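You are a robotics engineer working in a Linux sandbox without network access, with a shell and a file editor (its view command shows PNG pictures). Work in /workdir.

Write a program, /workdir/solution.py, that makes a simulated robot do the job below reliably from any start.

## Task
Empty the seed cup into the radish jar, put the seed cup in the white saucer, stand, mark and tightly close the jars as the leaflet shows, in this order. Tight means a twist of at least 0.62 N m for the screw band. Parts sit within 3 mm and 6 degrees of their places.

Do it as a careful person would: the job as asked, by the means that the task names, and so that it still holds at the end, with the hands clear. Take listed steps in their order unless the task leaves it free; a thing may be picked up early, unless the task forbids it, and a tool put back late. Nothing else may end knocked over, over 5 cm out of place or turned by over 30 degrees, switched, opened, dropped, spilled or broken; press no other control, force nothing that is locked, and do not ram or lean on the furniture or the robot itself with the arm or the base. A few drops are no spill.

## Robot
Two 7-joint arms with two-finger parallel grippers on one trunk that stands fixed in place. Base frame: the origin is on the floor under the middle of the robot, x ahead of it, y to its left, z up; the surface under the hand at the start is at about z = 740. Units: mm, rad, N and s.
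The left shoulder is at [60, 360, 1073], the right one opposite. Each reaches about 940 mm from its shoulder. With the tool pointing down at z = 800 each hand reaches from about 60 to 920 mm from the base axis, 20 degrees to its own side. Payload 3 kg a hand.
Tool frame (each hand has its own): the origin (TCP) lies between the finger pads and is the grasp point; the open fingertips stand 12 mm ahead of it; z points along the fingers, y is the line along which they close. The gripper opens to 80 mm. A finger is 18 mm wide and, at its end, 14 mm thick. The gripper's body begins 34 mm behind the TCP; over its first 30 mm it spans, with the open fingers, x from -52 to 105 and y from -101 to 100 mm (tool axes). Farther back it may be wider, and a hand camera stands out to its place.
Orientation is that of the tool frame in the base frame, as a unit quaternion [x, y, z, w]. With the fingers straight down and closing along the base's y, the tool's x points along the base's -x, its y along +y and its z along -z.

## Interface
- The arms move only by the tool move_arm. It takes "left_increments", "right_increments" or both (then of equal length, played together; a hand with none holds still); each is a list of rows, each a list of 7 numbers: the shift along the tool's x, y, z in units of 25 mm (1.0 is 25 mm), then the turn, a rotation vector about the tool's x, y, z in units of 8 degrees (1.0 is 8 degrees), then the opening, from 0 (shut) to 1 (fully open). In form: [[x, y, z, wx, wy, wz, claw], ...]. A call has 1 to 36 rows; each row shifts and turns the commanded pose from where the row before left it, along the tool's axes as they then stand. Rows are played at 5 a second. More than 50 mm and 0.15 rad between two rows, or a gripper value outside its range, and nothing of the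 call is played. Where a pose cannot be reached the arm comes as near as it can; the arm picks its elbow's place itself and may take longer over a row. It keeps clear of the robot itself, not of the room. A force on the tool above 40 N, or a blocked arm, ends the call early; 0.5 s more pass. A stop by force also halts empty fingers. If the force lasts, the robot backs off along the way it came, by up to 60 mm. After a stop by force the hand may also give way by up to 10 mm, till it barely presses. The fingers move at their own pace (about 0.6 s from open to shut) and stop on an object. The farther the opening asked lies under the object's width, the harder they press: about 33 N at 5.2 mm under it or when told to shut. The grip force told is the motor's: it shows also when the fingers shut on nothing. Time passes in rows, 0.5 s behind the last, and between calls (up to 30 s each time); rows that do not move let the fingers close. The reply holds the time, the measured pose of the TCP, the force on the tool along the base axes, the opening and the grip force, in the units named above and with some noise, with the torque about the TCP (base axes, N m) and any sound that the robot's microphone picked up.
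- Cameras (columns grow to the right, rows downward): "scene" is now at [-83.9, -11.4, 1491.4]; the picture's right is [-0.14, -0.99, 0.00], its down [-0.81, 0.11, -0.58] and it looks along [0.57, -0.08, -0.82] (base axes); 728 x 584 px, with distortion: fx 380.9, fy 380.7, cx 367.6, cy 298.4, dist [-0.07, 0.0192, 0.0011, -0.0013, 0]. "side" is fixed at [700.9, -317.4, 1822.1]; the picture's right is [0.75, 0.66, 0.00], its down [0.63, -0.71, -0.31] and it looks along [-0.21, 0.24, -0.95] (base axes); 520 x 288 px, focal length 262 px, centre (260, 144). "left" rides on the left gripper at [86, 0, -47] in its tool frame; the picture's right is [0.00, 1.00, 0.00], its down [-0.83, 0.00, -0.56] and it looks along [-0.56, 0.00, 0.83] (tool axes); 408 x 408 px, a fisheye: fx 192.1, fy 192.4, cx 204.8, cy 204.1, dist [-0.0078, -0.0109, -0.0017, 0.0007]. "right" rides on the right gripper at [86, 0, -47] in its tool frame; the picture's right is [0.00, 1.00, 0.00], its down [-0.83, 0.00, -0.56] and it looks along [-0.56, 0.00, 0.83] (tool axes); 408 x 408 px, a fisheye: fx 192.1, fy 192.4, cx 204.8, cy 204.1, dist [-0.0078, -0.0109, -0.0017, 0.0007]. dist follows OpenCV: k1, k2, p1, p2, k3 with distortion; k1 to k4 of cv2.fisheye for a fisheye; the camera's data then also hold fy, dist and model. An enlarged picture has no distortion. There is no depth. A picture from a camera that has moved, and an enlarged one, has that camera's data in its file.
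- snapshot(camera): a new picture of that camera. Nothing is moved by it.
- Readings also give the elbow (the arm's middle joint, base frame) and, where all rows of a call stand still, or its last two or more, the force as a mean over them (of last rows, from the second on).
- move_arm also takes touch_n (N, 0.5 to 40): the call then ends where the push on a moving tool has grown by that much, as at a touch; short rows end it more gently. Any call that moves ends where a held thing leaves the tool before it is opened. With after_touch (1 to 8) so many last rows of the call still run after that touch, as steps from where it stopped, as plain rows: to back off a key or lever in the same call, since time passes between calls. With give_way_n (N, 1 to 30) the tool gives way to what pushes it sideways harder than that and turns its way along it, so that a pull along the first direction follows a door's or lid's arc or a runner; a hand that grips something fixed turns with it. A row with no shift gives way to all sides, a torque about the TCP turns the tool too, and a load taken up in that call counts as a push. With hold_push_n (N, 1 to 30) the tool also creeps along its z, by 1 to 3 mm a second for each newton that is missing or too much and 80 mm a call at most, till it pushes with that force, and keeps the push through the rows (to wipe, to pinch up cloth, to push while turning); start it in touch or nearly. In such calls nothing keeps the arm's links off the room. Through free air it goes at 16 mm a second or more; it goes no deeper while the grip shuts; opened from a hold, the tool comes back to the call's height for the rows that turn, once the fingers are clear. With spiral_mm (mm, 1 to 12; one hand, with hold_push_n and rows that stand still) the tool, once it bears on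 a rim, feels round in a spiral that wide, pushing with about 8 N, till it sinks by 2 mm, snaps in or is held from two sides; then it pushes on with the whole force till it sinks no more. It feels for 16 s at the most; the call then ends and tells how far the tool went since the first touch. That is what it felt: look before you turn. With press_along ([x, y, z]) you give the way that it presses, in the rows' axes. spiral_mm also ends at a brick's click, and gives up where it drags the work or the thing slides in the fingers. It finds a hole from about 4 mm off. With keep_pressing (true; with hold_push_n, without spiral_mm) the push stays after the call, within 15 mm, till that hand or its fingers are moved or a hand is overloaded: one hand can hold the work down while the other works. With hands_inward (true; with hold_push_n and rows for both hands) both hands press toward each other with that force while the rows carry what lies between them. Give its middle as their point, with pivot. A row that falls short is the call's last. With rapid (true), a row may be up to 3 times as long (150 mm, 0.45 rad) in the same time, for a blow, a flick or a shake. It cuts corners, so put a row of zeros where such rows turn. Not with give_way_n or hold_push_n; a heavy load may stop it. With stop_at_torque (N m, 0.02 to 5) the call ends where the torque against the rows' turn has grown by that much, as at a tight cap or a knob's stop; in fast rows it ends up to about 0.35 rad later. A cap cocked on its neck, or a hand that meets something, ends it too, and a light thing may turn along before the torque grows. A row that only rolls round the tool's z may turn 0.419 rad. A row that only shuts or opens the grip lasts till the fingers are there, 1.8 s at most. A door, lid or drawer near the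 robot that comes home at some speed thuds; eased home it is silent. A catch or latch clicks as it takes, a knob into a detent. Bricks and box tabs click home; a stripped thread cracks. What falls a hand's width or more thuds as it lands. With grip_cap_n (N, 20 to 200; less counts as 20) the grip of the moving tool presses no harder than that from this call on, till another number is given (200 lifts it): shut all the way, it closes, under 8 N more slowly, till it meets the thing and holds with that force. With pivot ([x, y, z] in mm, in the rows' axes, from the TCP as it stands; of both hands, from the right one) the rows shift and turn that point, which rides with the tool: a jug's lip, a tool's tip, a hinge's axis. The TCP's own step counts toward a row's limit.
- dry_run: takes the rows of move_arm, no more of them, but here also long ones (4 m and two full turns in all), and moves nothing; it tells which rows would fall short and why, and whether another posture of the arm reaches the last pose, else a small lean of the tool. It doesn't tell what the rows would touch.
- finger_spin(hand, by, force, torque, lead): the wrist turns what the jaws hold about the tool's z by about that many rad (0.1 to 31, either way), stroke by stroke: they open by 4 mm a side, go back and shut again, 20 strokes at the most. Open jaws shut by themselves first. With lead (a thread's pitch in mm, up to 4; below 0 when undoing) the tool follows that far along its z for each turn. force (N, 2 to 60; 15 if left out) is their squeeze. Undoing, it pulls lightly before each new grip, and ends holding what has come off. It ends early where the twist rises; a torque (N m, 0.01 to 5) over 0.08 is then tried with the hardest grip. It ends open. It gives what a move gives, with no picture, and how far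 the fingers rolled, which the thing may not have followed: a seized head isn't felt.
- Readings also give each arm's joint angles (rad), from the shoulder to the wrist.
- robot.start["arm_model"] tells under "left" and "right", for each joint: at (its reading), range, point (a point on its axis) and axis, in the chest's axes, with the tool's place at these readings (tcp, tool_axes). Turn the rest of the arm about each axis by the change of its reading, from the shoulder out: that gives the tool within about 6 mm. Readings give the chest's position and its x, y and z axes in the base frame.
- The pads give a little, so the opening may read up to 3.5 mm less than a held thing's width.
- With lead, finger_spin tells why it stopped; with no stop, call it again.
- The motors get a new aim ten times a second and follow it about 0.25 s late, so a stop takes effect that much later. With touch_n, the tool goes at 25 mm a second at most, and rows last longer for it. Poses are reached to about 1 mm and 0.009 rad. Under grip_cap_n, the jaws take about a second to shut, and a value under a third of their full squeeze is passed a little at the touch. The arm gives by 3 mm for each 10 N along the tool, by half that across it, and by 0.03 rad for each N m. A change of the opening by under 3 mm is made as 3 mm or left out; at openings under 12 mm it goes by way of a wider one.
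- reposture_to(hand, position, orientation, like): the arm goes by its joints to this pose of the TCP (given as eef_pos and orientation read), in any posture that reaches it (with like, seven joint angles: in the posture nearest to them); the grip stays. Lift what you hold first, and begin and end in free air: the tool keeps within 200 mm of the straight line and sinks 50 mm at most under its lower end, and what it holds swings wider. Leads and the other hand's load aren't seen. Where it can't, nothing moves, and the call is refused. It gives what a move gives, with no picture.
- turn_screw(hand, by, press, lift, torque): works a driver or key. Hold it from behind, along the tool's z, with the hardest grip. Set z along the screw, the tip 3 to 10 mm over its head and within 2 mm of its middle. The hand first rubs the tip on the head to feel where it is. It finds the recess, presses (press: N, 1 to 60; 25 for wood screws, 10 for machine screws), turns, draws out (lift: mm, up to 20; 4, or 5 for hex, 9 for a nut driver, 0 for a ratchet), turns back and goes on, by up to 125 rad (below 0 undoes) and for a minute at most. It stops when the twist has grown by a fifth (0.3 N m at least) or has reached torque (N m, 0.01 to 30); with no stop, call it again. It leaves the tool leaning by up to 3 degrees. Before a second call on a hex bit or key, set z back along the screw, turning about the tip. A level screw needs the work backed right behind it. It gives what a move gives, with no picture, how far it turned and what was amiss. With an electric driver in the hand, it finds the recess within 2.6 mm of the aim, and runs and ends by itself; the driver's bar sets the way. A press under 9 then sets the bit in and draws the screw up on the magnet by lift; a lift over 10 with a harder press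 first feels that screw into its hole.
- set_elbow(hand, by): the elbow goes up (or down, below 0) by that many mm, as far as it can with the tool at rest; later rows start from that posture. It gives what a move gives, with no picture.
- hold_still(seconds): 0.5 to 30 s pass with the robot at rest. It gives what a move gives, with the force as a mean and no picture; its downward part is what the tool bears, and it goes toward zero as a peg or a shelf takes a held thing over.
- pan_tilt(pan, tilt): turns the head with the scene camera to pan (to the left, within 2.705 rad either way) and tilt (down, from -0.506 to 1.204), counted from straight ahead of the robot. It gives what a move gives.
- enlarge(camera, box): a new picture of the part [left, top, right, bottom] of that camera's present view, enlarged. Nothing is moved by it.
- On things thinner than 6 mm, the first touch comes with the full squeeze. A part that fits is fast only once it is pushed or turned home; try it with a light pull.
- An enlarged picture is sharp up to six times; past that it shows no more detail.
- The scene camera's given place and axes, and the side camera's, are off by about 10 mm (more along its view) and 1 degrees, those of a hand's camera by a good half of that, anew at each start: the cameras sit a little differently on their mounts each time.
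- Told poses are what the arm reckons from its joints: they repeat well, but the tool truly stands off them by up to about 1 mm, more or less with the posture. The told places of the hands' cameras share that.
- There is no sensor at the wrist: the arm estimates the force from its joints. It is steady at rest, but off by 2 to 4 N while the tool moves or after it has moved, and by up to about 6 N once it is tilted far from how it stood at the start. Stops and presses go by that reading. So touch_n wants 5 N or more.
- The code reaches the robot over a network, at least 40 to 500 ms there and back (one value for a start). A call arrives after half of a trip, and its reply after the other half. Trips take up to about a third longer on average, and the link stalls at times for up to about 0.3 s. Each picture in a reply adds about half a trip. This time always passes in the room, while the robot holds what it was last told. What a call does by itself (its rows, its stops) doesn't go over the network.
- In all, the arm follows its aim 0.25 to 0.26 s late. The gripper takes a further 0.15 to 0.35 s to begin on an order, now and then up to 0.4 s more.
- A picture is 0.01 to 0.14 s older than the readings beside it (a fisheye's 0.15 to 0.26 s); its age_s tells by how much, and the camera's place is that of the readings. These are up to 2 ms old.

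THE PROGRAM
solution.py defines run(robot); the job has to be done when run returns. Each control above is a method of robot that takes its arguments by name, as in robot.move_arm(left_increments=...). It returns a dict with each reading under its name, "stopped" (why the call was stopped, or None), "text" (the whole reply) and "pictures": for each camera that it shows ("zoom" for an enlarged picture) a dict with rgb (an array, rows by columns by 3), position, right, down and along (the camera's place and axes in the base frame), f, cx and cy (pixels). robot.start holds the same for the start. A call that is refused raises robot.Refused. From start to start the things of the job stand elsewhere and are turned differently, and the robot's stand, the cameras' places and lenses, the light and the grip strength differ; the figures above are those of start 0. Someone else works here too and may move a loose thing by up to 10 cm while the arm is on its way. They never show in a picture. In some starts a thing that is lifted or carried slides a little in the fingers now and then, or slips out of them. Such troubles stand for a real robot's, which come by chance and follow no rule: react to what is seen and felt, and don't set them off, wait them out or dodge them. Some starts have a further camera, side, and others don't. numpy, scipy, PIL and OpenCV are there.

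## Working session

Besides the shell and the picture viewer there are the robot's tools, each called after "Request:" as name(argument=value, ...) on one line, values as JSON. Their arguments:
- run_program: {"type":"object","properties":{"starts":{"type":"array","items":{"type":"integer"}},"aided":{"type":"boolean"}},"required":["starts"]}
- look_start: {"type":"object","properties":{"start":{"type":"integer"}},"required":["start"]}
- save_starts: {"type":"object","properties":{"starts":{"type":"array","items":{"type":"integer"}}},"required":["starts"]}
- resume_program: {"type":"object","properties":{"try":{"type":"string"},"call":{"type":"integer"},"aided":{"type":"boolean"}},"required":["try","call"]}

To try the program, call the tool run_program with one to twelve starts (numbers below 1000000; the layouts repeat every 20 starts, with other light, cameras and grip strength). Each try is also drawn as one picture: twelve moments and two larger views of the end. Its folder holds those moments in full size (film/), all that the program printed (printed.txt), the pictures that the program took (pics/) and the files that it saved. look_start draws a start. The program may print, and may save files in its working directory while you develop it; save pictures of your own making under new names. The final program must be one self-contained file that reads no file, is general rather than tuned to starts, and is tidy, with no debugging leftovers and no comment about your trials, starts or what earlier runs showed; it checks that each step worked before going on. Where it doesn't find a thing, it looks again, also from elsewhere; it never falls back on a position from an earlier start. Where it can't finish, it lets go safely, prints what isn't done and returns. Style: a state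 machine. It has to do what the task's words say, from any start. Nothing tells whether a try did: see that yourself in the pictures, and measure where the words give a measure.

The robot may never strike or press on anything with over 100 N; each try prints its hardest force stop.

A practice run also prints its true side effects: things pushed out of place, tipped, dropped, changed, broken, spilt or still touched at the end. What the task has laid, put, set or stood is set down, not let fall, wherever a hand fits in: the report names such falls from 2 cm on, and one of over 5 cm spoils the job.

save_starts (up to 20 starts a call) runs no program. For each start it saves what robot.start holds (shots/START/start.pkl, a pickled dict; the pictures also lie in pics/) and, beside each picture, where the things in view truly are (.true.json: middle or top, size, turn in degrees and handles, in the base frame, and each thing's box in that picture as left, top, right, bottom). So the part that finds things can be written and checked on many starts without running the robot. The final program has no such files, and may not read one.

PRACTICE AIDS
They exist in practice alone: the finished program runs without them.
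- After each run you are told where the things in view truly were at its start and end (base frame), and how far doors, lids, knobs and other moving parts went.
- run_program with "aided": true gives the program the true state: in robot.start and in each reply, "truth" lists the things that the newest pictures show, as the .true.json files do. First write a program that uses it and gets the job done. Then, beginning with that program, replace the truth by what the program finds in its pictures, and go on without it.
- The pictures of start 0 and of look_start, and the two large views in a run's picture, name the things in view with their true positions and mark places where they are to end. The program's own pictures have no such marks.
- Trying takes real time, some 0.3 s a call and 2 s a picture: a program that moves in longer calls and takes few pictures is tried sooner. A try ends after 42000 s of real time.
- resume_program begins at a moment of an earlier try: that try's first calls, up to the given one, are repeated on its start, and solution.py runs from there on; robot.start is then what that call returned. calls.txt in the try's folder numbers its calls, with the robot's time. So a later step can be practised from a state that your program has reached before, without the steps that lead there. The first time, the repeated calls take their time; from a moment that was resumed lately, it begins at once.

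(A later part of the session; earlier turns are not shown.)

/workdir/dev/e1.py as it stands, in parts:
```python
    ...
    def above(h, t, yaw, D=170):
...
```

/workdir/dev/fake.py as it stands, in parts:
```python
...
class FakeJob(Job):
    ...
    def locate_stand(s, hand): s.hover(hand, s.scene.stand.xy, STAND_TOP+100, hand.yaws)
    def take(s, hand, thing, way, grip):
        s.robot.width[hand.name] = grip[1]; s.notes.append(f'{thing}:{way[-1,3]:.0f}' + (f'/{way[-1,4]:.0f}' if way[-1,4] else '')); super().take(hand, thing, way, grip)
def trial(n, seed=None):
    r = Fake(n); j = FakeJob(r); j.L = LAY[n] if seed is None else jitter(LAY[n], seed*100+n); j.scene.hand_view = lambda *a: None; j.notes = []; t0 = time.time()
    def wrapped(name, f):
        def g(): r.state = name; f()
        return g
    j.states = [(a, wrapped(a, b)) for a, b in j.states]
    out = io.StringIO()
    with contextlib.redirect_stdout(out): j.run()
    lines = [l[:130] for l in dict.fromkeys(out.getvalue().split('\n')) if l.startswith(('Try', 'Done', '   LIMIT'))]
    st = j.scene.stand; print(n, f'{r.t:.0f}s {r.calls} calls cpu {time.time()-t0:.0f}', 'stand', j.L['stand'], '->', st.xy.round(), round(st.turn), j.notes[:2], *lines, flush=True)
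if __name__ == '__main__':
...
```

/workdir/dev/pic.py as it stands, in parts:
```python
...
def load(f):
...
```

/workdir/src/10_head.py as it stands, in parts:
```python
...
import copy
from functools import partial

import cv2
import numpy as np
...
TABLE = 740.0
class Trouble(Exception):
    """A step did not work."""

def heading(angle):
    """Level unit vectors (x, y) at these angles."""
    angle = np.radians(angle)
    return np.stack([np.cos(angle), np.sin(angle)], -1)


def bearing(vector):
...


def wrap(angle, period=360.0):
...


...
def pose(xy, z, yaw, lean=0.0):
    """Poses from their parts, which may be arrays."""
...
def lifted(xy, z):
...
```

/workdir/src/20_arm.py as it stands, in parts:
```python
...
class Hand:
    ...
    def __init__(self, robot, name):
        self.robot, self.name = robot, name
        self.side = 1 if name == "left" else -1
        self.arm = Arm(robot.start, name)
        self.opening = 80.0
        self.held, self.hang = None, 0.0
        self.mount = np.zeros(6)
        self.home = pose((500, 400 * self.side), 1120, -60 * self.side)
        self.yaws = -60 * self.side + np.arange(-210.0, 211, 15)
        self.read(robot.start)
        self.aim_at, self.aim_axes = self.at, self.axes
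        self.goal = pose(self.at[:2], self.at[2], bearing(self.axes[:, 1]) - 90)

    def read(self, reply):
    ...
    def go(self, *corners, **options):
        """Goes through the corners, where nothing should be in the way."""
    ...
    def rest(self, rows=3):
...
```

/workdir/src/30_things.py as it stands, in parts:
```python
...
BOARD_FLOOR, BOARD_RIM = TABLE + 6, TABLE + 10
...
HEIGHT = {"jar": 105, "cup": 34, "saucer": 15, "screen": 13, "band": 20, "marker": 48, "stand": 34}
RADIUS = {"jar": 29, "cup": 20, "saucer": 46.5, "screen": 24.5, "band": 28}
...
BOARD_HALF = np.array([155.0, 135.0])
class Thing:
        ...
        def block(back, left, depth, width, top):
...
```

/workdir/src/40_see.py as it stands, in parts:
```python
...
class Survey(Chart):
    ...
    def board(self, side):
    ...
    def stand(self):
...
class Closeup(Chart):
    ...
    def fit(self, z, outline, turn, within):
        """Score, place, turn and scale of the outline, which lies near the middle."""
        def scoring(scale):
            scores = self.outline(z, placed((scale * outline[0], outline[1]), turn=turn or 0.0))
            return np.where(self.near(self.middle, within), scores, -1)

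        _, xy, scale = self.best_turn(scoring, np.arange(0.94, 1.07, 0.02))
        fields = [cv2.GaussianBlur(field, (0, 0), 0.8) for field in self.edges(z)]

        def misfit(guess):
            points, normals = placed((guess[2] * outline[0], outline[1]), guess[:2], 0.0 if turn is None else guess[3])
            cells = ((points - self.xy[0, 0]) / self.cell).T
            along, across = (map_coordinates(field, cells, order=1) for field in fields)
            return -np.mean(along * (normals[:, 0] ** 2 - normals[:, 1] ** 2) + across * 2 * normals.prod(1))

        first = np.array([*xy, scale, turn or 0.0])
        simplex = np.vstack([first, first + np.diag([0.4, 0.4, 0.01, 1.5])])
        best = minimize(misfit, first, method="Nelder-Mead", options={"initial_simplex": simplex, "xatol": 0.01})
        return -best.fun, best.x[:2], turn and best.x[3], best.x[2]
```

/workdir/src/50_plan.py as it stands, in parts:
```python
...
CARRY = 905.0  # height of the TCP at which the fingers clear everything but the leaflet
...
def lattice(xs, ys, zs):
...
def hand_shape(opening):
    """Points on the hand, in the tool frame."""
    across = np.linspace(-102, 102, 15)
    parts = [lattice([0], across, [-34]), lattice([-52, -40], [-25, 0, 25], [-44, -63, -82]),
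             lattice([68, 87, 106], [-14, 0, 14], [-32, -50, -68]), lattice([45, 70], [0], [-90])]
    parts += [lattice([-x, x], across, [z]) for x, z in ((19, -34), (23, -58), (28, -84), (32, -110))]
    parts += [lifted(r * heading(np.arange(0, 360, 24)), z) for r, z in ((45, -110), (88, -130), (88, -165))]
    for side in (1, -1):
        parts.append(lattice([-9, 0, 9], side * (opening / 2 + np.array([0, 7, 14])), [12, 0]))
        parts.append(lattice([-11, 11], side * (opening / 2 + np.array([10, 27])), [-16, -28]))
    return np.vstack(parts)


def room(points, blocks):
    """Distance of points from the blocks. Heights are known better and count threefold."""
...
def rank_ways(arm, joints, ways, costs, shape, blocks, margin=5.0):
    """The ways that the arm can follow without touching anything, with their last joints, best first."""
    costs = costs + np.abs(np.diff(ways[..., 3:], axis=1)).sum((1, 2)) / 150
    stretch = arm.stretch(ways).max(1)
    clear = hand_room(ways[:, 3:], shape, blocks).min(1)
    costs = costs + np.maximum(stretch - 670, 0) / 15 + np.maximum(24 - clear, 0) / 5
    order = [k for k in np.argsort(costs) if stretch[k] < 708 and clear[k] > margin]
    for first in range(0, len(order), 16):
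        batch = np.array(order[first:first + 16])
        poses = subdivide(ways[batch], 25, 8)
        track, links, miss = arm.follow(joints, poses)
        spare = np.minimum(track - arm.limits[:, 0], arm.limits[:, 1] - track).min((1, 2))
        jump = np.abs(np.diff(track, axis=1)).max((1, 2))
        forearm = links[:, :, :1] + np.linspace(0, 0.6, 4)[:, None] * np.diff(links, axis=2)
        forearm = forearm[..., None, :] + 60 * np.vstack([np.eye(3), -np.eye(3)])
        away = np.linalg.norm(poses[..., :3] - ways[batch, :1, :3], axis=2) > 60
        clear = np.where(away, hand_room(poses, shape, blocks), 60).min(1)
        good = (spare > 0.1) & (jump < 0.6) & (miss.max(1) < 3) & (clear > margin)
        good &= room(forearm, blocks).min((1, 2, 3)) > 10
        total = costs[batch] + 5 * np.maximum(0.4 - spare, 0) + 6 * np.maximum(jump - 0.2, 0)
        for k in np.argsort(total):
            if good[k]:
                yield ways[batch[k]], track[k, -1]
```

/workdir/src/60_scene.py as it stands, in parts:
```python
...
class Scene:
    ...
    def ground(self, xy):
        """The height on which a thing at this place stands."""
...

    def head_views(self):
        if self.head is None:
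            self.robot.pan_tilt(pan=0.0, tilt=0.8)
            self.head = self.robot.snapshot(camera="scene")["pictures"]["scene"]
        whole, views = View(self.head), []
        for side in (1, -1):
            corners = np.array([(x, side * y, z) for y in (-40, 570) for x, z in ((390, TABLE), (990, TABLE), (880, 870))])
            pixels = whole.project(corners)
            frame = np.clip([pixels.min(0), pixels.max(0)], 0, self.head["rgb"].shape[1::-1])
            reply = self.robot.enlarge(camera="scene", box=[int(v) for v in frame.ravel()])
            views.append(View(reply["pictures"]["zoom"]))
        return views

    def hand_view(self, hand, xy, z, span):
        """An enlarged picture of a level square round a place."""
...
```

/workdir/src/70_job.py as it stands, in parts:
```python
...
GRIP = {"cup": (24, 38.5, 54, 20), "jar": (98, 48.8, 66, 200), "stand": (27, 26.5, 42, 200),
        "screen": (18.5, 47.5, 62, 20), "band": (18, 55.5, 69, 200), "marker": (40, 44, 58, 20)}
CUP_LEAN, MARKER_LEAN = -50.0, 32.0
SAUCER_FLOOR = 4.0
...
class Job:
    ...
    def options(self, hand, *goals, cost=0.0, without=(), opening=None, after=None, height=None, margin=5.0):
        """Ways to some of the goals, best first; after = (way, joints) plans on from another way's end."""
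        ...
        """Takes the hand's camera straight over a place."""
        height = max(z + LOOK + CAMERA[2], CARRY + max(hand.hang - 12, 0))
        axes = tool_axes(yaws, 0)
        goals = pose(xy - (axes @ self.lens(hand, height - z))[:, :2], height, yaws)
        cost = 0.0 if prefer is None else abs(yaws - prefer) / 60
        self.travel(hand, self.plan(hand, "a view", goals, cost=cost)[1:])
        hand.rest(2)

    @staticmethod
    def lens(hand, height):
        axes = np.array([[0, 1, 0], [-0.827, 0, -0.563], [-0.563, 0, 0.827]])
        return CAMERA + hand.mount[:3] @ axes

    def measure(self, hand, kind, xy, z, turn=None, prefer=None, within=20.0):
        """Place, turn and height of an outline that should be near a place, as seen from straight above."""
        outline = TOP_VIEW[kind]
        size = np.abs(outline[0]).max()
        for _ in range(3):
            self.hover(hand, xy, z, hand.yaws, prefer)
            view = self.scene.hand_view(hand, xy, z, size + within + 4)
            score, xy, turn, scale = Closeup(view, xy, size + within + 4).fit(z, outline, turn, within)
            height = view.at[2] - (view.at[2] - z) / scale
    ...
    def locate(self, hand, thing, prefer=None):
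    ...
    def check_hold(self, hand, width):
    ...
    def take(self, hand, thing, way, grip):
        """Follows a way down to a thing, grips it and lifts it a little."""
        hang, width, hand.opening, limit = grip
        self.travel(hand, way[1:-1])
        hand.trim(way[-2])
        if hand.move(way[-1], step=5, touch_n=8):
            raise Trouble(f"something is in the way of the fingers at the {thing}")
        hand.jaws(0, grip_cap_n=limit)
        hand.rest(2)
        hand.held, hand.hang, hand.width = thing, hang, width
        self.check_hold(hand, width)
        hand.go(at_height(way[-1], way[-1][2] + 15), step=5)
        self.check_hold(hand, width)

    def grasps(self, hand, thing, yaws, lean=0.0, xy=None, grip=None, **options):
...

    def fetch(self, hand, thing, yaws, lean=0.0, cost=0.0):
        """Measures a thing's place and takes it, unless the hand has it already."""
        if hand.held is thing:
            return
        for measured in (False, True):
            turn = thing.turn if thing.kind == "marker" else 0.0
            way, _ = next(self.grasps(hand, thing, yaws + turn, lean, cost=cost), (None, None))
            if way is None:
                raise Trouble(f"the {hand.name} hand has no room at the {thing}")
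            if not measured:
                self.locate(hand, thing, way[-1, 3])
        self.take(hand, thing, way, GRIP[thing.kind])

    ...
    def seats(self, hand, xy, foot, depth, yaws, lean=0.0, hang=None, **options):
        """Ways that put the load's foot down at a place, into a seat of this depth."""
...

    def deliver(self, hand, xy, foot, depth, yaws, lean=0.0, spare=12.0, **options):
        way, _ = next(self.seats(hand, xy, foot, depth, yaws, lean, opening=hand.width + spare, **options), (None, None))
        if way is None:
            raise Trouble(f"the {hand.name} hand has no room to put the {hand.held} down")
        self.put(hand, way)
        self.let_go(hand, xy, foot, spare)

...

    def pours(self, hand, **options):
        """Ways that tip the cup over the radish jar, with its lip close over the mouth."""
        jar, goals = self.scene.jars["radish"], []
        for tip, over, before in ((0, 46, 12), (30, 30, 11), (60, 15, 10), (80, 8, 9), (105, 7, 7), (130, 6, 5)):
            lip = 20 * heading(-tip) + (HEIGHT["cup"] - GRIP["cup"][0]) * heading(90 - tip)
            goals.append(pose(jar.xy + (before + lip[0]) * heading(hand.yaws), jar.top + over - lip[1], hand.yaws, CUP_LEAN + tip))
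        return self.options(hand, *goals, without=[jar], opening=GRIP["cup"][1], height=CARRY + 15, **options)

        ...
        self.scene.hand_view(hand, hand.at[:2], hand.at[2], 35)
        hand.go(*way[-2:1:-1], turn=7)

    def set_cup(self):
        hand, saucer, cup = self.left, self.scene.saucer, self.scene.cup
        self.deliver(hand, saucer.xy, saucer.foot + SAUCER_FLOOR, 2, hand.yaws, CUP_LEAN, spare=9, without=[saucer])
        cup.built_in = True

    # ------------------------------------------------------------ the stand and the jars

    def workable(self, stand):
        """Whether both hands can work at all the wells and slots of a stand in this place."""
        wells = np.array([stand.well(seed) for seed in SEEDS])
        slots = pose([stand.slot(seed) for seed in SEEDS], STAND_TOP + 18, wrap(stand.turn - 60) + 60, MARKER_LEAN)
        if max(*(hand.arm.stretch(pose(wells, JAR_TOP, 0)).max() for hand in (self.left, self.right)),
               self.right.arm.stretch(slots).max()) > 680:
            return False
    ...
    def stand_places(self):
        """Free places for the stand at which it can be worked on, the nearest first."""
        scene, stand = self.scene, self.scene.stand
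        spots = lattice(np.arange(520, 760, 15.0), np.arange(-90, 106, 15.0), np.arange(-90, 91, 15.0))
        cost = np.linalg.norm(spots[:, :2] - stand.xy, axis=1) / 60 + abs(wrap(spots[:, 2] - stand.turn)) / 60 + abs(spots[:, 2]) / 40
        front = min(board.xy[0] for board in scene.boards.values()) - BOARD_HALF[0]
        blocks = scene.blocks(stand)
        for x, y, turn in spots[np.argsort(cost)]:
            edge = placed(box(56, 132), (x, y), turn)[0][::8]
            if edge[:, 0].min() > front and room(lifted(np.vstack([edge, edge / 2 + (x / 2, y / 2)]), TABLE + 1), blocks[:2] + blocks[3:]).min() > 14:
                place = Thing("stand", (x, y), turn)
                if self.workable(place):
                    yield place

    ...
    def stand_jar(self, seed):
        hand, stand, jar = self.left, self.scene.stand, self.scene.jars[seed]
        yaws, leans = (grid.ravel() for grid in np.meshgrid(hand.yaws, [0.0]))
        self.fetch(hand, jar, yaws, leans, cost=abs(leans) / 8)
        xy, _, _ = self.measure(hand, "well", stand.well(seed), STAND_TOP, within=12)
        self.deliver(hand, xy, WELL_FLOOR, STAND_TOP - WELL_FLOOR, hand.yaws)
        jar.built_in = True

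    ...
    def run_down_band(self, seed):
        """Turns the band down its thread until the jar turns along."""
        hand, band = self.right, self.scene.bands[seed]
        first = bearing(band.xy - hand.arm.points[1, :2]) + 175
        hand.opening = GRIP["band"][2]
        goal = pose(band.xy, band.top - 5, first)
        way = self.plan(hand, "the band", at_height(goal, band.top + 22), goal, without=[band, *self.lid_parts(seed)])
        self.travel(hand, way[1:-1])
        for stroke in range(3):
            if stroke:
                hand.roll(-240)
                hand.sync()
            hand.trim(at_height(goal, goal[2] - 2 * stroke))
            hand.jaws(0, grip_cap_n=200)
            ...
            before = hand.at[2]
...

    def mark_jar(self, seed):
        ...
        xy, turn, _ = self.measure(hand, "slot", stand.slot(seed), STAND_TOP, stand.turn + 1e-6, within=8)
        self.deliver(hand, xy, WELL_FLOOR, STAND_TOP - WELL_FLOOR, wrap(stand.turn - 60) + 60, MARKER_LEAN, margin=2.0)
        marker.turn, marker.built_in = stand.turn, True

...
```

View /workdir/pics/layouts.png

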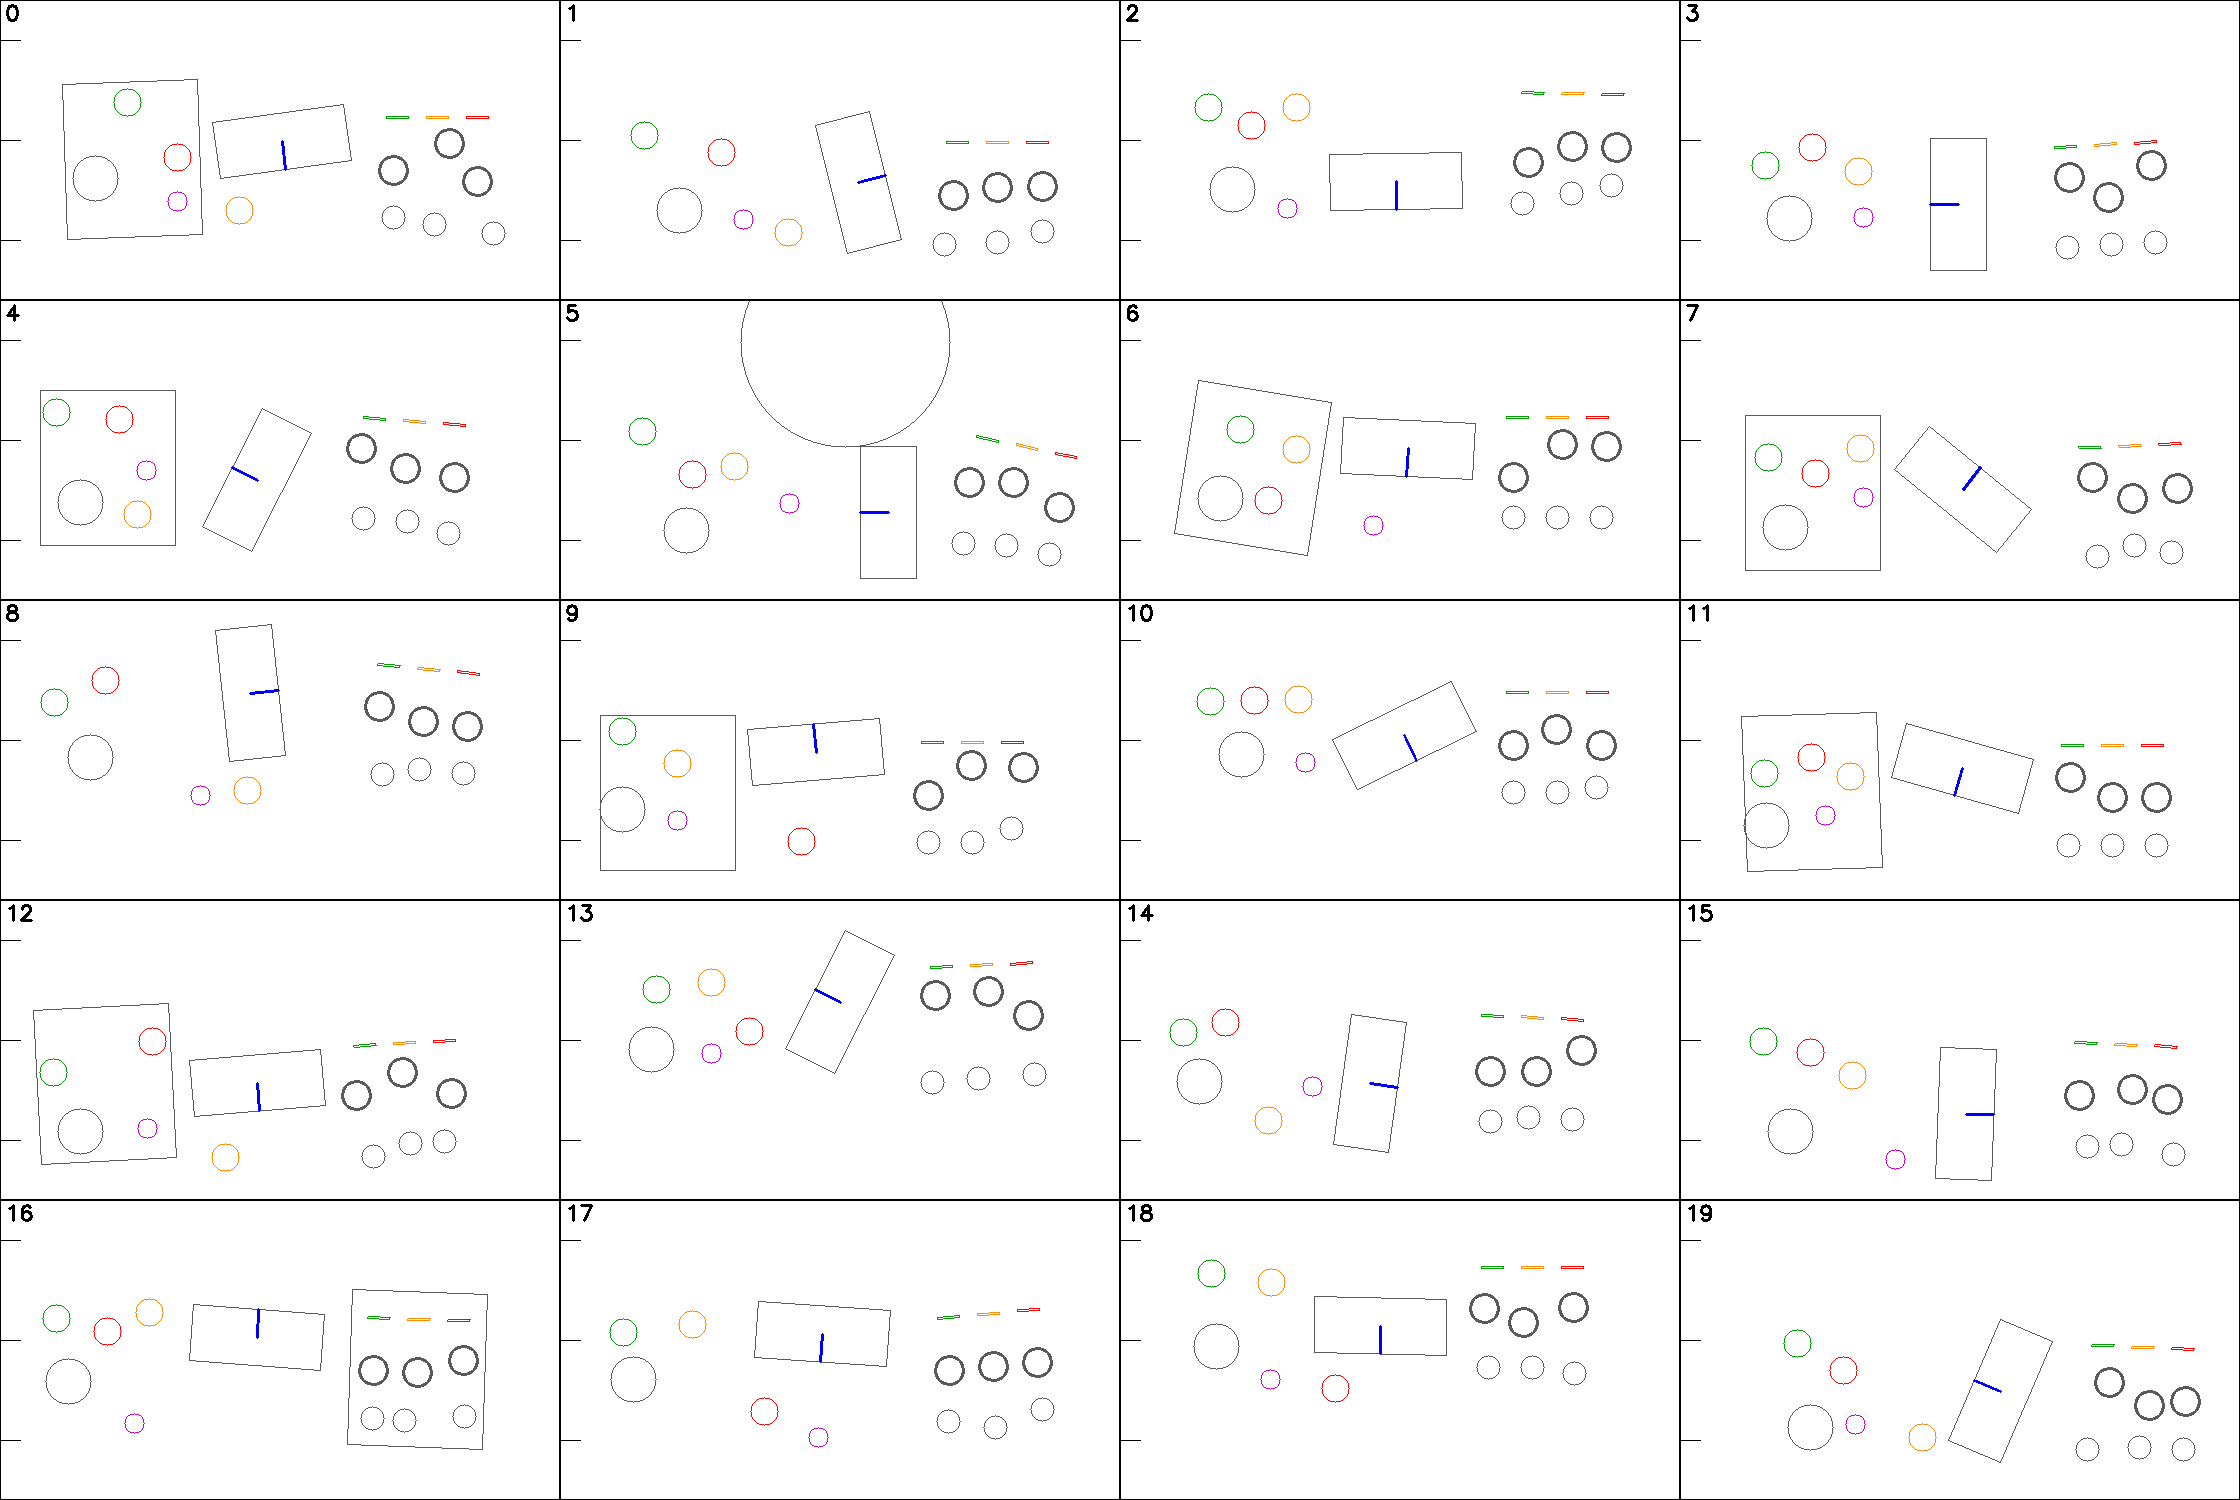

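View /workdir/start0/pics/000_scene.png

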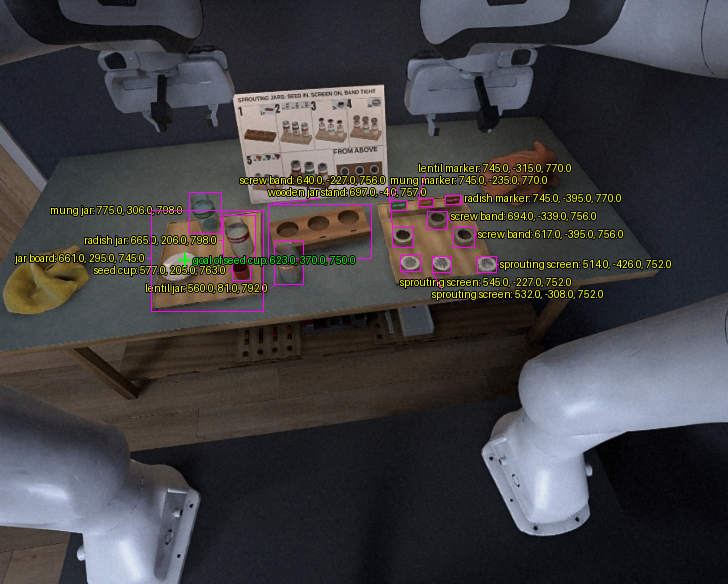

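```bash
cd /workdir && sed -n 165,172p src/70_job.py && python3 - <<'E'
import pickle, numpy as np
L = pickle.load(open('dev/lay.pkl','rb'))
for n,l in L.items():
    d = lambda p,s=360: round(float(np.hypot(p[0]-60,p[1]-s)))
    print(n, 'jars', [d(l['jars'][k]) for k in l['jars']], 'cup', d(l['cup']), 'sau', d(l['saucer']), 'bands', [d(p,-360) for p in l['bands']], 'mk', [d(p,-360) for p in l['markers'].values()], 'stand', l['stand'], 'jb', np.round(l['jar board'][0]), 'bb', np.round(l['band board'][0]), 'leaf', np.round(l['leaflet'][0]))
E
```

```text
        hand.mount = solution.x[:6]
        if not self.scene.correct(thing, solution.x[6:]):
            raise Trouble(f"the {thing} has moved")

    def locate_stand(self, hand):
        stand = self.scene.stand
        doubt = 0.0 if stand.seen is None else self.scene.bias(stand.seen)[1]
        self.hover(hand, stand.xy, STAND_TOP + 100, hand.yaws)
0 jars [624, 717, 573] cup 540 sau 563 bands [595, 634, 558] mk [686, 696, 686] stand ([697.0, -4.0], 8.0) jb [661. 295.] bb [ 645. -315.] leaf [853. -14.]
1 jars [627, 650, 523] cup 509 sau 501 bands [546, 548, 549] mk [636, 647, 637] stand ([615.0, -37.0], 104.0) jb [595. 293.] bb [ 595. -315.] leaf [787. -17.]
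2 jars [673, 705, 721] cup 521 sau 543 bands [605, 628, 630] mk [734, 740, 733] stand ([617.0, 8.0], 1.0) jb [683. 288.] bb [ 693. -344.] leaf [901.  -6.]
3 jars [629, 590, 599] cup 513 sau 483 bands [584, 530, 590] mk [635, 643, 635] stand ([572.0, 3.0], -90.0) jb [614. 287.] bb [ 591. -296.] leaf [792.  -9.]
4 jars [682, 700, 498] cup 586 sau 517 bands [654, 594, 566] mk [671, 704, 683] stand ([620.0, 46.0], 63.0) jb [645. 345.] bb [ 637. -262.] leaf [856.  64.]
5 jars [576, 658, 606] cup 576 sau 463 bands [564, 555, 511] mk [616, 645, 626] stand ([556.0, -97.0], -90.0) jb [594. 299.] bb [ 588. -353.] leaf [806. -21.]
6 jars [528, 662, 639] cup 561 sau 524 bands [581, 632, 630] mk [686, 696, 686] stand ([683.0, -16.0], -3.0) jb [644. 294.] bb [ 645. -315.] leaf [885. -30.]
7 jars [578, 605, 644] cup 551 sau 465 bands [573, 524, 548] mk [635, 633, 628] stand ([601.0, -6.0], -39.0) jb [595. 295.] bb [ 588. -343.] leaf [835. -36.]
8 jars [760, 721, 615] cup 567 sau 605 bands [725, 681, 668] mk [774, 802, 783] stand ([794.0, 59.0], 96.0) jb [752. 343.] bb [ 742. -288.] leaf [956.  43.]
9 jars [521, 661, 595] cup 480 sau 507 bands [561, 598, 585] mk [635, 659, 642] stand ([676.0, 48.0], 5.0) jb [595. 345.] bb [ 595. -265.] leaf [862.  32.]
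10 jars [722, 718, 738] cup 619 sau 613 bands [644, 664, 631] mk [736, 746, 736] stand ([709.0, -9.0], 26.0) jb [703. 281.] bb [ 695. -315.] leaf [893. -15.]
11 jars [609, 575, 585] cup 497 sau 471 bands [583, 528, 526] mk [630, 644, 632] stand ([643.0, -5.0], -16.0) jb [596. 296.] bb [ 590. -305.] leaf [813. -21.]
12 jars [646, 583, 476] cup 472 sau 460 bands [568, 586, 533] mk [639, 657, 644] stand ([614.0, 45.0], 5.0) jb [612. 350.] bb [ 594. -254.] leaf [792.  37.]
13 jars [682, 741, 762] cup 622 sau 621 bands [748, 741, 689] mk [793, 802, 794] stand ([776.0, 0.0], 63.0) jb [748. 362.] bb [ 750. -288.] leaf [978.  56.]
14 jars [676, 659, 490] cup 577 sau 559 bands [604, 585, 619] mk [681, 710, 692] stand ([613.0, 60.0], 82.0) jb [647. 348.] bb [ 645. -260.] leaf [837.  38.]
15 jars [619, 638, 587] cup 463 sau 458 bands [544, 542, 524] mk [629, 643, 631] stand ([552.0, -12.0], 88.0) jb [588. 300.] bb [ 590. -327.] leaf [820.  -4.]
16 jars [657, 690, 703] cup 478 sau 561 bands [604, 582, 599] mk [679, 703, 686] stand ([705.0, 46.0], -4.0) jb [667. 338.] bb [ 641. -275.] leaf [889.  44.]
17 jars [540, 659, 675] cup 546 sau 564 bands [596, 590, 597] mk [700, 700, 695] stand ([712.0, 35.0], -4.0) jb [642. 345.] bb [ 652. -306.] leaf [876.  33.]
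18 jars [590, 774, 762] cup 570 sau 627 bands [730, 686, 706] mk [785, 804, 791] stand ([728.0, 39.0], -1.0) jb [744. 343.] bb [ 745. -265.] leaf [944.  37.]
19 jars [593, 635, 529] cup 494 sau 469 bands [558, 510, 525] mk [628, 633, 625] stand ([598.0, -81.0], -113.0) jb [592. 245.] bb [ 585. -363.] leaf [812. -61.]
```

```bash
cd /workdir && python3 - <<'E'
import re
p='src/50_plan.py'; s=open(p).read()
s=s.replace('''    parts += [lifted(r * heading(np.arange(0, 360, 24)), z) for r, z in ((45, -110), (88, -130), (88, -165))]
''','''    parts += [lifted(45 * heading(np.arange(0, 360, 30)), z) for z in (-110, -165)]
    parts += [lifted(90 * heading(np.arange(-96, 97, 24)), z) for z in (-120, -165)]
''')
open(p,'w').write(s)

p='src/60_scene.py'; s=open(p).read()
s=s.replace('''    def head_views(self):''','''    def free(self, points, *without):
        """How far places lie from all that stands up from the table and the boards, and from the table's edge."""
        edge = min(board.xy[0] for board in self.boards.values()) - BOARD_HALF[0] - 12
        blocks = [block for block in self.blocks(*without) if block[-1] > BOARD_FLOOR]
        return np.minimum(room(lifted(points, TABLE), blocks), points[..., 0] - edge)

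    def free_places(self, thing):
        """Level places for a thing on the left half of the table, the near and open ones first."""
        spots = lattice(np.arange(460, 730, 20.0), np.arange(-40, 461, 20.0), [0])[:, :2]
        spots = spots[self.free(spots, thing) > RADIUS[thing.kind] + 20]
        tall = [other.xy for other in (self.cup, *self.jars.values()) if other is not thing]
        apart = np.linalg.norm(spots[:, None] - tall, axis=2).min(1)
        return spots[np.argsort(np.linalg.norm(spots - thing.xy, axis=1) - 2 * np.minimum(apart, 170))]

    def head_views(self):''')
open(p,'w').write(s)

p='src/70_job.py'; s=open(p).read()
a=s.index('    def pours(self'); b=s.index('    # ------------------------------------------------------------ the stand and the jars')
s=s[:a]+'''    def shift(self, thing, helps):
        """Moves a jar or the cup to a free place at which the test holds; tells whether there is one."""
        hand, before = self.left, (thing.xy, thing.foot)
        if hand.held is not thing and not first(self.grasps(hand, thing, *self.postures(hand))):
            return False
        for xy in self.scene.free_places(thing)[:60]:
            foot = self.scene.ground(xy)
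            thing.xy, thing.foot = xy, foot
            good = helps()
            thing.xy, thing.foot = before
            if good:
                self.fetch(hand, thing, *self.postures(hand))
                self.deliver(hand, xy, foot, 5)
                return True
        return False

    def clear_round(self, thing):
        """Moves the nearest jar away from a thing."""
        def distance(jar):
            return np.linalg.norm(jar.xy - thing.xy)

        for jar in sorted(self.scene.jars.values(), key=distance):
            if jar is not thing and not jar.built_in and distance(jar) < 170 and self.shift(jar, lambda: distance(jar) > 190):
                return
        raise Trouble(f"there is no way to make room at the {thing}")

    def pours(self, hand, **options):
        """Ways that tip the cup over the radish jar, with its lip close over the mouth."""
        jar, goals = self.scene.jars["radish"], []
        for tip, over, before in ((0, 46, 12), (30, 30, 11), (60, 15, 10), (80, 8, 9), (105, 7, 7), (130, 6, 5)):
            lip = 20 * heading(-tip) + (HEIGHT["cup"] - GRIP["cup"][0]) * heading(90 - tip)
            goals.append(pose(jar.xy + (before + lip[0]) * heading(hand.yaws), jar.top + over - lip[1], hand.yaws, CUP_LEAN + tip))
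        return self.options(hand, *goals, without=[jar, self.scene.cup], opening=GRIP["cup"][1], height=CARRY + 15, **options)

    def cup_pick(self, to_pour=True):
        """A way to grip the cup from the side, from which it can then be poured."""
        hand = self.left
        for pick in islice(self.grasps(hand, self.scene.cup, hand.yaws, CUP_LEAN), 3):
            if not to_pour or first(self.pours(hand, after=pick)):
                return pick
        return None

    def take_cup(self):
        hand, cup, jar = self.left, self.scene.cup, self.scene.jars["radish"]
        for _ in range(4):
            if self.cup_pick():
                self.locate(hand, jar)
                self.locate(hand, cup)
            pick = self.cup_pick()
            if pick:
                return self.take(hand, cup, pick[0], GRIP["cup"])
            if self.cup_pick(to_pour=False):
                self.shift(jar, self.cup_pick) or self.clear_round(jar)
            else:
                self.shift(cup, partial(self.cup_pick, to_pour=False)) or self.clear_round(cup)
        raise Trouble("there is no room to take the cup for pouring")

    def empty_cup(self):
        hand = self.left
        if hand.held is not self.scene.cup:
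            self.take_cup()
        way, _ = next(self.pours(hand), (None, None))
        if way is None:
            raise Trouble("there is no room to pour")
        hand.go(*way[1:4], step=20, turn=5)
        self.check_hold(hand, hand.width)
        hand.go(*way[4:6], turn=4)
        hand.go(*way[6:], turn=1.5)
        hand.rest(8)
        self.scene.hand_view(hand, hand.at[:2], hand.at[2], 35)
        hand.go(*way[-2:2:-1], turn=7)

    def set_cup(self):
        hand, saucer, cup = self.left, self.scene.saucer, self.scene.cup
        seat = (hand, saucer.xy, saucer.foot + SAUCER_FLOOR, 2)
        if hand.held is cup and not first(self.seats(*seat, hand.yaws, hand.lean, without=[saucer], opening=48)):
            self.shift(cup, lambda: first(self.grasps(hand, cup, hand.yaws)))
        while not hand.held and not first(self.seats(*seat, hand.yaws, hang=GRIP["cup"][0], without=[saucer, cup], opening=48)):
            self.clear_round(saucer)
        self.fetch(hand, cup, hand.yaws)
        self.deliver(*seat, spare=9, without=[saucer])
        cup.built_in = True

'''+s[b:]
s=s.replace('''    def deliver(self, hand, xy, foot, depth, yaws, lean=0.0, spare=12.0, **options):
        way, _ = next(self.seats(hand, xy, foot, depth, yaws, lean, opening=hand.width + spare, **options), (None, None))''','''    def deliver(self, hand, xy, foot, depth, yaws=None, spare=12.0, **options):
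        yaws = hand.yaws if yaws is None else yaws
        way, _ = next(self.seats(hand, xy, foot, depth, yaws, hand.lean, opening=hand.width + spare, **options), (None, None))''')
s=s.replace('hand.held, hand.hang, hand.width = thing, hang, width','hand.held, hand.hang, hand.width, hand.lean = thing, hang, width, way[-1, 4]')
s=s.replace('''        yaws, leans = (grid.ravel() for grid in np.meshgrid(hand.yaws, [0.0]))
        self.fetch(hand, jar, yaws, leans, cost=abs(leans) / 8)
''','''        self.fetch(hand, jar, *self.postures(hand))
''')
s=s.replace('''    def fetch(self, hand, thing, yaws, lean=0.0, cost=0.0):''','''    @staticmethod
    def postures(hand):
        """Yaws and leans for a grip from above."""
        return [grid.ravel() for grid in np.meshgrid(hand.yaws, [0.0, 20.0, -20.0])]

    def fetch(self, hand, thing, yaws, lean=0.0):''')
s=s.replace("yaws + turn, lean, cost=cost)","yaws + turn, lean, cost=np.abs(lean) / 4)")
s=s.replace("wrap(stand.turn - 60) + 60, MARKER_LEAN, margin=2.0)","wrap(stand.turn - 60) + 60, margin=2.0)")
s=s.replace("        first = bearing(band.xy - hand.arm.points[1, :2]) + 175\n","        wound = bearing(band.xy - hand.arm.points[1, :2]) + 175\n").replace("band.top - 5, first)","band.top - 5, wound)")
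s=s.replace('''        front = min(board.xy[0] for board in scene.boards.values()) - BOARD_HALF[0]
        blocks = scene.blocks(stand)
''','').replace("if edge[:, 0].min() > front and room(lifted(np.vstack([edge, edge / 2 + (x / 2, y / 2)]), TABLE + 1), blocks[:2] + blocks[3:]).min() > 14:","if scene.free(np.vstack([edge, edge / 2 + (x / 2, y / 2)]), stand).min() > 14:")
open(p,'w').write(s)

p='src/10_head.py'; s=open(p).read()
s=s.replace("from functools import partial\n","from functools import partial\nfrom itertools import islice\n")
s=s.replace('''def heading(angle):''','''def first(items):
    return next(iter(items), None)


def heading(angle):''')
open(p,'w').write(s)
p='src/20_arm.py'; s=open(p).read()
s=s.replace("self.held, self.hang = None, 0.0\n        self.mount","self.held, self.hang, self.width, self.lean = None, 0.0, 0.0, 0.0\n        self.mount")
open(p,'w').write(s)
p='src/40_see.py'; s=open(p).read()
s=s.replace("first = np.array([*xy, scale, turn or 0.0])","start = np.array([*xy, scale, turn or 0.0])").replace("np.vstack([first, first + np.diag","np.vstack([start, start + np.diag").replace("minimize(misfit, first,","minimize(misfit, start,")
open(p,'w').write(s)
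p='src/50_plan.py'; s=open(p).read()
s=s.replace("for first in range(0, len(order), 16):","for start in range(0, len(order), 16):").replace("order[first:first + 16]","order[start:start + 16]")
open(p,'w').write(s)
p='dev/fake.py'; s=open(p).read()
s=s.replace("    def take(s, hand, thing, way, grip):","    def run_down_band(s, seed): s.robot.width['right'] = 55.5; super().run_down_band(seed)\n    def take(s, hand, thing, way, grip):")
s=s.replace("j.notes[:2]","j.notes[:-15]")
open(p,'w').write(s)
E
python3 build.py && (OMP_NUM_THREADS=1 python3 dev/fake.py "range(0,20,2)" > /tmp/a.txt 2>&1 & OMP_NUM_THREADS=1 python3 dev/fake.py "range(1,20,2)" > /tmp/b.txt 2>&1; wait; cat /tmp/a.txt /tmp/b.txt | cut -c1-520)
```

```text
0 706s 393 calls cpu 5 stand ([697.0, -4.0], 8.0) -> [670.   0.] 0 ['cup:120/-50', 'stand:-172', 'radish jar:-180']    LIMIT tighten the radish jar left [464.  66. 997. -45.  90.] [ 1.69  1.18  2.13  0.25 -0.01  0.67  0.58] 6.0    LIMIT tighten the radish jar left [502.  28. 997. -45.  90.] [ 1.86  1.68  2.43  0.31 -0.06  1.68  0.6 ] 0.0    LIMIT tighten the radish jar left [527.   3. 997. -45.  90.] [ 1.85  1.6   2.45  0.44 -0.08  1.65  0.63] 0.0    LIMIT tighten the radish jar left [527.   3. 997. -45.  90.] [ 1.
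2 673s 374 calls cpu 5 stand ([617.0, 8.0], 1.0) -> [655.   0.] 0 ['cup:-180/-50', 'stand:-179']    LIMIT tighten the radish jar left [464.  66. 997. -45.  90.] [ 0.58 -0.07  1.05  0.14  1.79 -0.58  1.87] 12.0    LIMIT tighten the radish jar left [502.  28. 997. -45.  90.] [ 0.45 -0.08  1.08  0.3   2.63 -0.57  1.94] 0.0    LIMIT tighten the radish jar left [527.   3. 997. -45.  90.] [ 0.37 -0.09  1.12  0.43  2.66 -0.53  1.94] 0.0    LIMIT tighten the radish jar left [527.   3. 997. -45.  90.] [ 0.37 -0.09  1.15  0.
4 668s 375 calls cpu 5 stand ([620.0, 46.0], 63.0) -> [620.  46.] 63 ['radish jar:-60', 'cup:-75/-50']    LIMIT tighten the radish jar left [464.  66. 997. -45.  90.] [ 1.9   1.21  2.32  0.25 -0.01  0.78  0.59] 5.0    LIMIT tighten the radish jar left [502.  28. 997. -45.  90.] [ 1.94  1.68  2.51  0.31 -0.06  1.67  0.6 ] 0.0    LIMIT tighten the radish jar left [527.   3. 997. -45.  90.] [ 1.93  1.6   2.53  0.44 -0.08  1.64  0.63] 0.0    LIMIT tighten the radish jar left [527.   3. 997. -45.  90.] [ 1.93  1.6   2.5
6 669s 375 calls cpu 5 stand ([683.0, -16.0], -3.0) -> [655.   0.] 0 ['cup:-120/-50', 'stand:-3']    LIMIT tighten the radish jar left [464.  66. 997. -45.  90.] [ 1.9   1.21  2.32  0.25 -0.01  0.78  0.59] 5.0    LIMIT tighten the radish jar left [502.  28. 997. -45.  90.] [ 1.94  1.68  2.51  0.31 -0.06  1.67  0.6 ] 0.0    LIMIT tighten the radish jar left [527.   3. 997. -45.  90.] [ 1.93  1.6   2.53  0.44 -0.08  1.64  0.63] 0.0    LIMIT tighten the radish jar left [527.   3. 997. -45.  90.] [ 1.93  1.6   2.54  0.
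8 91s 39 calls cpu 4 stand ([794.0, 59.0], 96.0) -> [794.  59.] 96 []    LIMIT empty the seed cup into the radish jar left [688. 249. 887. -75. -50.] [ 2.5  -0.12  2.42 -0.58  2.2   0.75  1.51] 2.0    LIMIT empty the seed cup into the radish jar left [687. 252. 878. -75.  10.] [ 2.56 -0.4   2.46 -1.11  2.53  0.89  2.49] 0.0    LIMIT empty the seed cup into the radish jar left [684. 265. 879. -75.  45.] [ 2.71 -0.57  2.47 -1.23  2.37  1.18  2.35] 0.0    LIMIT empty the seed cup into the radish jar left [680. 280. 87
10 124s 54 calls cpu 15 stand ([709.0, -9.0], 26.0) -> [709.  -9.] 26 [] Trying to bring the stand within reach: there is no way to bring the stand within reach
12 668s 375 calls cpu 5 stand ([614.0, 45.0], 5.0) -> [610.  45.] 15 ['cup:-30/-50', 'stand:-175']    LIMIT tighten the radish jar left [464.  66. 997. -45.  90.] [ 1.9   1.21  2.32  0.25 -0.01  0.78  0.59] 5.0    LIMIT tighten the radish jar left [502.  28. 997. -45.  90.] [ 1.94  1.68  2.51  0.31 -0.06  1.67  0.6 ] 0.0    LIMIT tighten the radish jar left [527.   3. 997. -45.  90.] [ 1.93  1.6   2.53  0.44 -0.08  1.64  0.63] 0.0    LIMIT tighten the radish jar left [527.   3. 997. -45.  90.] [ 1.93  1.6   2.54  0
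14 808s 457 calls cpu 5 stand ([613.0, 60.0], 82.0) -> [613.  60.] 82 ['cup:-90', 'cup:90/-50', 'radish jar:75', 'mung jar:60', 'lentil jar:30']    LIMIT tighten the radish jar left [464.  66. 997. -45.  90.] [ 1.9   1.21  2.32  0.25 -0.01  0.78  0.59] 5.0    LIMIT tighten the radish jar left [502.  28. 997. -45.  90.] [ 1.94  1.68  2.51  0.31 -0.06  1.67  0.6 ] 0.0    LIMIT tighten the radish jar left [527.   3. 997. -45.  90.] [ 1.93  1.6   2.53  0.44 -0.08  1.64  0.63] 0.0    LIMIT tighten the radish jar left [5
16 462s 254 calls cpu 4 stand ([705.0, 46.0], -4.0) -> [655.  15.] 0 [] Trying to mark the mung jar: the right hand has no room at the mung marker
18 102s 41 calls cpu 14 stand ([728.0, 39.0], -1.0) -> [728.  39.] -1 [] Trying to bring the stand within reach: there is no way to bring the stand within reach
1 69s 26 calls cpu 6 stand ([615.0, -37.0], 104.0) -> [615. -37.] 104 []    LIMIT empty the seed cup into the radish jar left [691. 210. 887. -60. -50.] [ 2.44  0.13  2.65 -0.14  2.31  0.83  1.55] 3.0    LIMIT empty the seed cup into the radish jar left [689. 213. 878. -60.  10.] [ 2.46 -0.4   2.68 -1.11  2.48  0.88  2.77] 0.0    LIMIT empty the seed cup into the radish jar left [683. 224. 879. -60.  45.] [ 2.52 -0.66  2.4  -1.34  2.49  1.24  2.6 ] 0.0    LIMIT empty the seed cup into the radish jar left [675. 238.
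3 464s 255 calls cpu 5 stand ([572.0, 3.0], -90.0) -> [655.   0.] 0 [] Trying to mark the mung jar: the right hand has no room at the mung marker
5 673s 377 calls cpu 8 stand ([556.0, -97.0], -90.0) -> [610. -45.] 15 ['cup:-60/-50', 'stand:-90']    LIMIT tighten the radish jar left [464.  66. 997. -45.  90.] [ 1.9   1.21  2.32  0.25 -0.01  0.78  0.59] 5.0    LIMIT tighten the radish jar left [502.  28. 997. -45.  90.] [ 1.94  1.68  2.51  0.31 -0.06  1.67  0.6 ] 0.0    LIMIT tighten the radish jar left [527.   3. 997. -45.  90.] [ 1.93  1.6   2.53  0.44 -0.08  1.64  0.63] 0.0    LIMIT tighten the radish jar left [527.   3. 997. -45.  90.] [ 1.93  1.6   2.54  
7 544s 287 calls cpu 6 stand ([601.0, -6.0], -39.0) -> [610.   0.] 15 [] Trying to mark the lentil jar: the right hand has no room to put the lentil marker down
9 461s 254 calls cpu 4 stand ([676.0, 48.0], 5.0) -> [640.  30.] 0 [] Trying to mark the mung jar: the right hand has no room at the mung marker
11 662s 374 calls cpu 5 stand ([643.0, -5.0], -16.0) -> [655.   0.] 0 ['cup:-165/-50', 'stand:-196']    LIMIT tighten the radish jar left [464.  66. 997. -45.  90.] [ 1.97  1.22  2.38  0.25 -0.01  0.81  0.59] 4.0    LIMIT tighten the radish jar left [502.  28. 997. -45.  90.] [ 1.99  1.68  2.56  0.31 -0.06  1.67  0.6 ] 0.0    LIMIT tighten the radish jar left [527.   3. 997. -45.  90.] [ 1.98  1.6   2.58  0.44 -0.08  1.64  0.62] 0.0    LIMIT tighten the radish jar left [527.   3. 997. -45.  90.] [ 1.98  1.6   2.58 
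13 146s 68 calls cpu 17 stand ([776.0, 0.0], 63.0) -> [776.   0.] 63 [] Trying to bring the stand within reach: there is no way to bring the stand within reach
15 650s 362 calls cpu 4 stand ([552.0, -12.0], 88.0) -> [552. -12.] 88 ['cup:75/-50']    LIMIT tighten the radish jar left [464.  66. 997. -45.  90.] [ 1.62  1.17  2.07  0.25 -0.01  0.64  0.58] 5.0    LIMIT tighten the radish jar left [502.  28. 997. -45.  90.] [ 1.81  1.68  2.39  0.31 -0.06  1.67  0.59] 0.0    LIMIT tighten the radish jar left [527.   3. 997. -45.  90.] [ 1.8   1.6   2.4   0.44 -0.08  1.65  0.63] 0.0    LIMIT tighten the radish jar left [527.   3. 997. -45.  90.] [ 1.8   1.6   2.41  0.53 -0.08  1.
17 464s 254 calls cpu 4 stand ([712.0, 35.0], -4.0) -> [670.   0.] 0 [] Trying to mark the mung jar: the right hand has no room at the mung marker
19 708s 389 calls cpu 9 stand ([598.0, -81.0], -113.0) -> [595. -75.] 75 ['cup:-120', 'cup:135/-50', 'stand:67']    LIMIT mark the lentil jar right [ 685. -366.  816.   -2.   32.] [2.16 0.95 2.1  0.87 0.97 0.48 1.93] 6.0    LIMIT mark the lentil jar right [ 753. -138.  933.    0.   -0.] [1.98 0.91 2.11 0.82 1.07 0.42 2.  ] 6.0    LIMIT tighten the radish jar left [464.  66. 997. -45.  90.] [ 2.01  1.22  2.42  0.25 -0.01  0.83  0.59] 3.0    LIMIT tighten the radish jar left [502.  28. 997. -45.  90.] [ 2.02  1.68  2
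```

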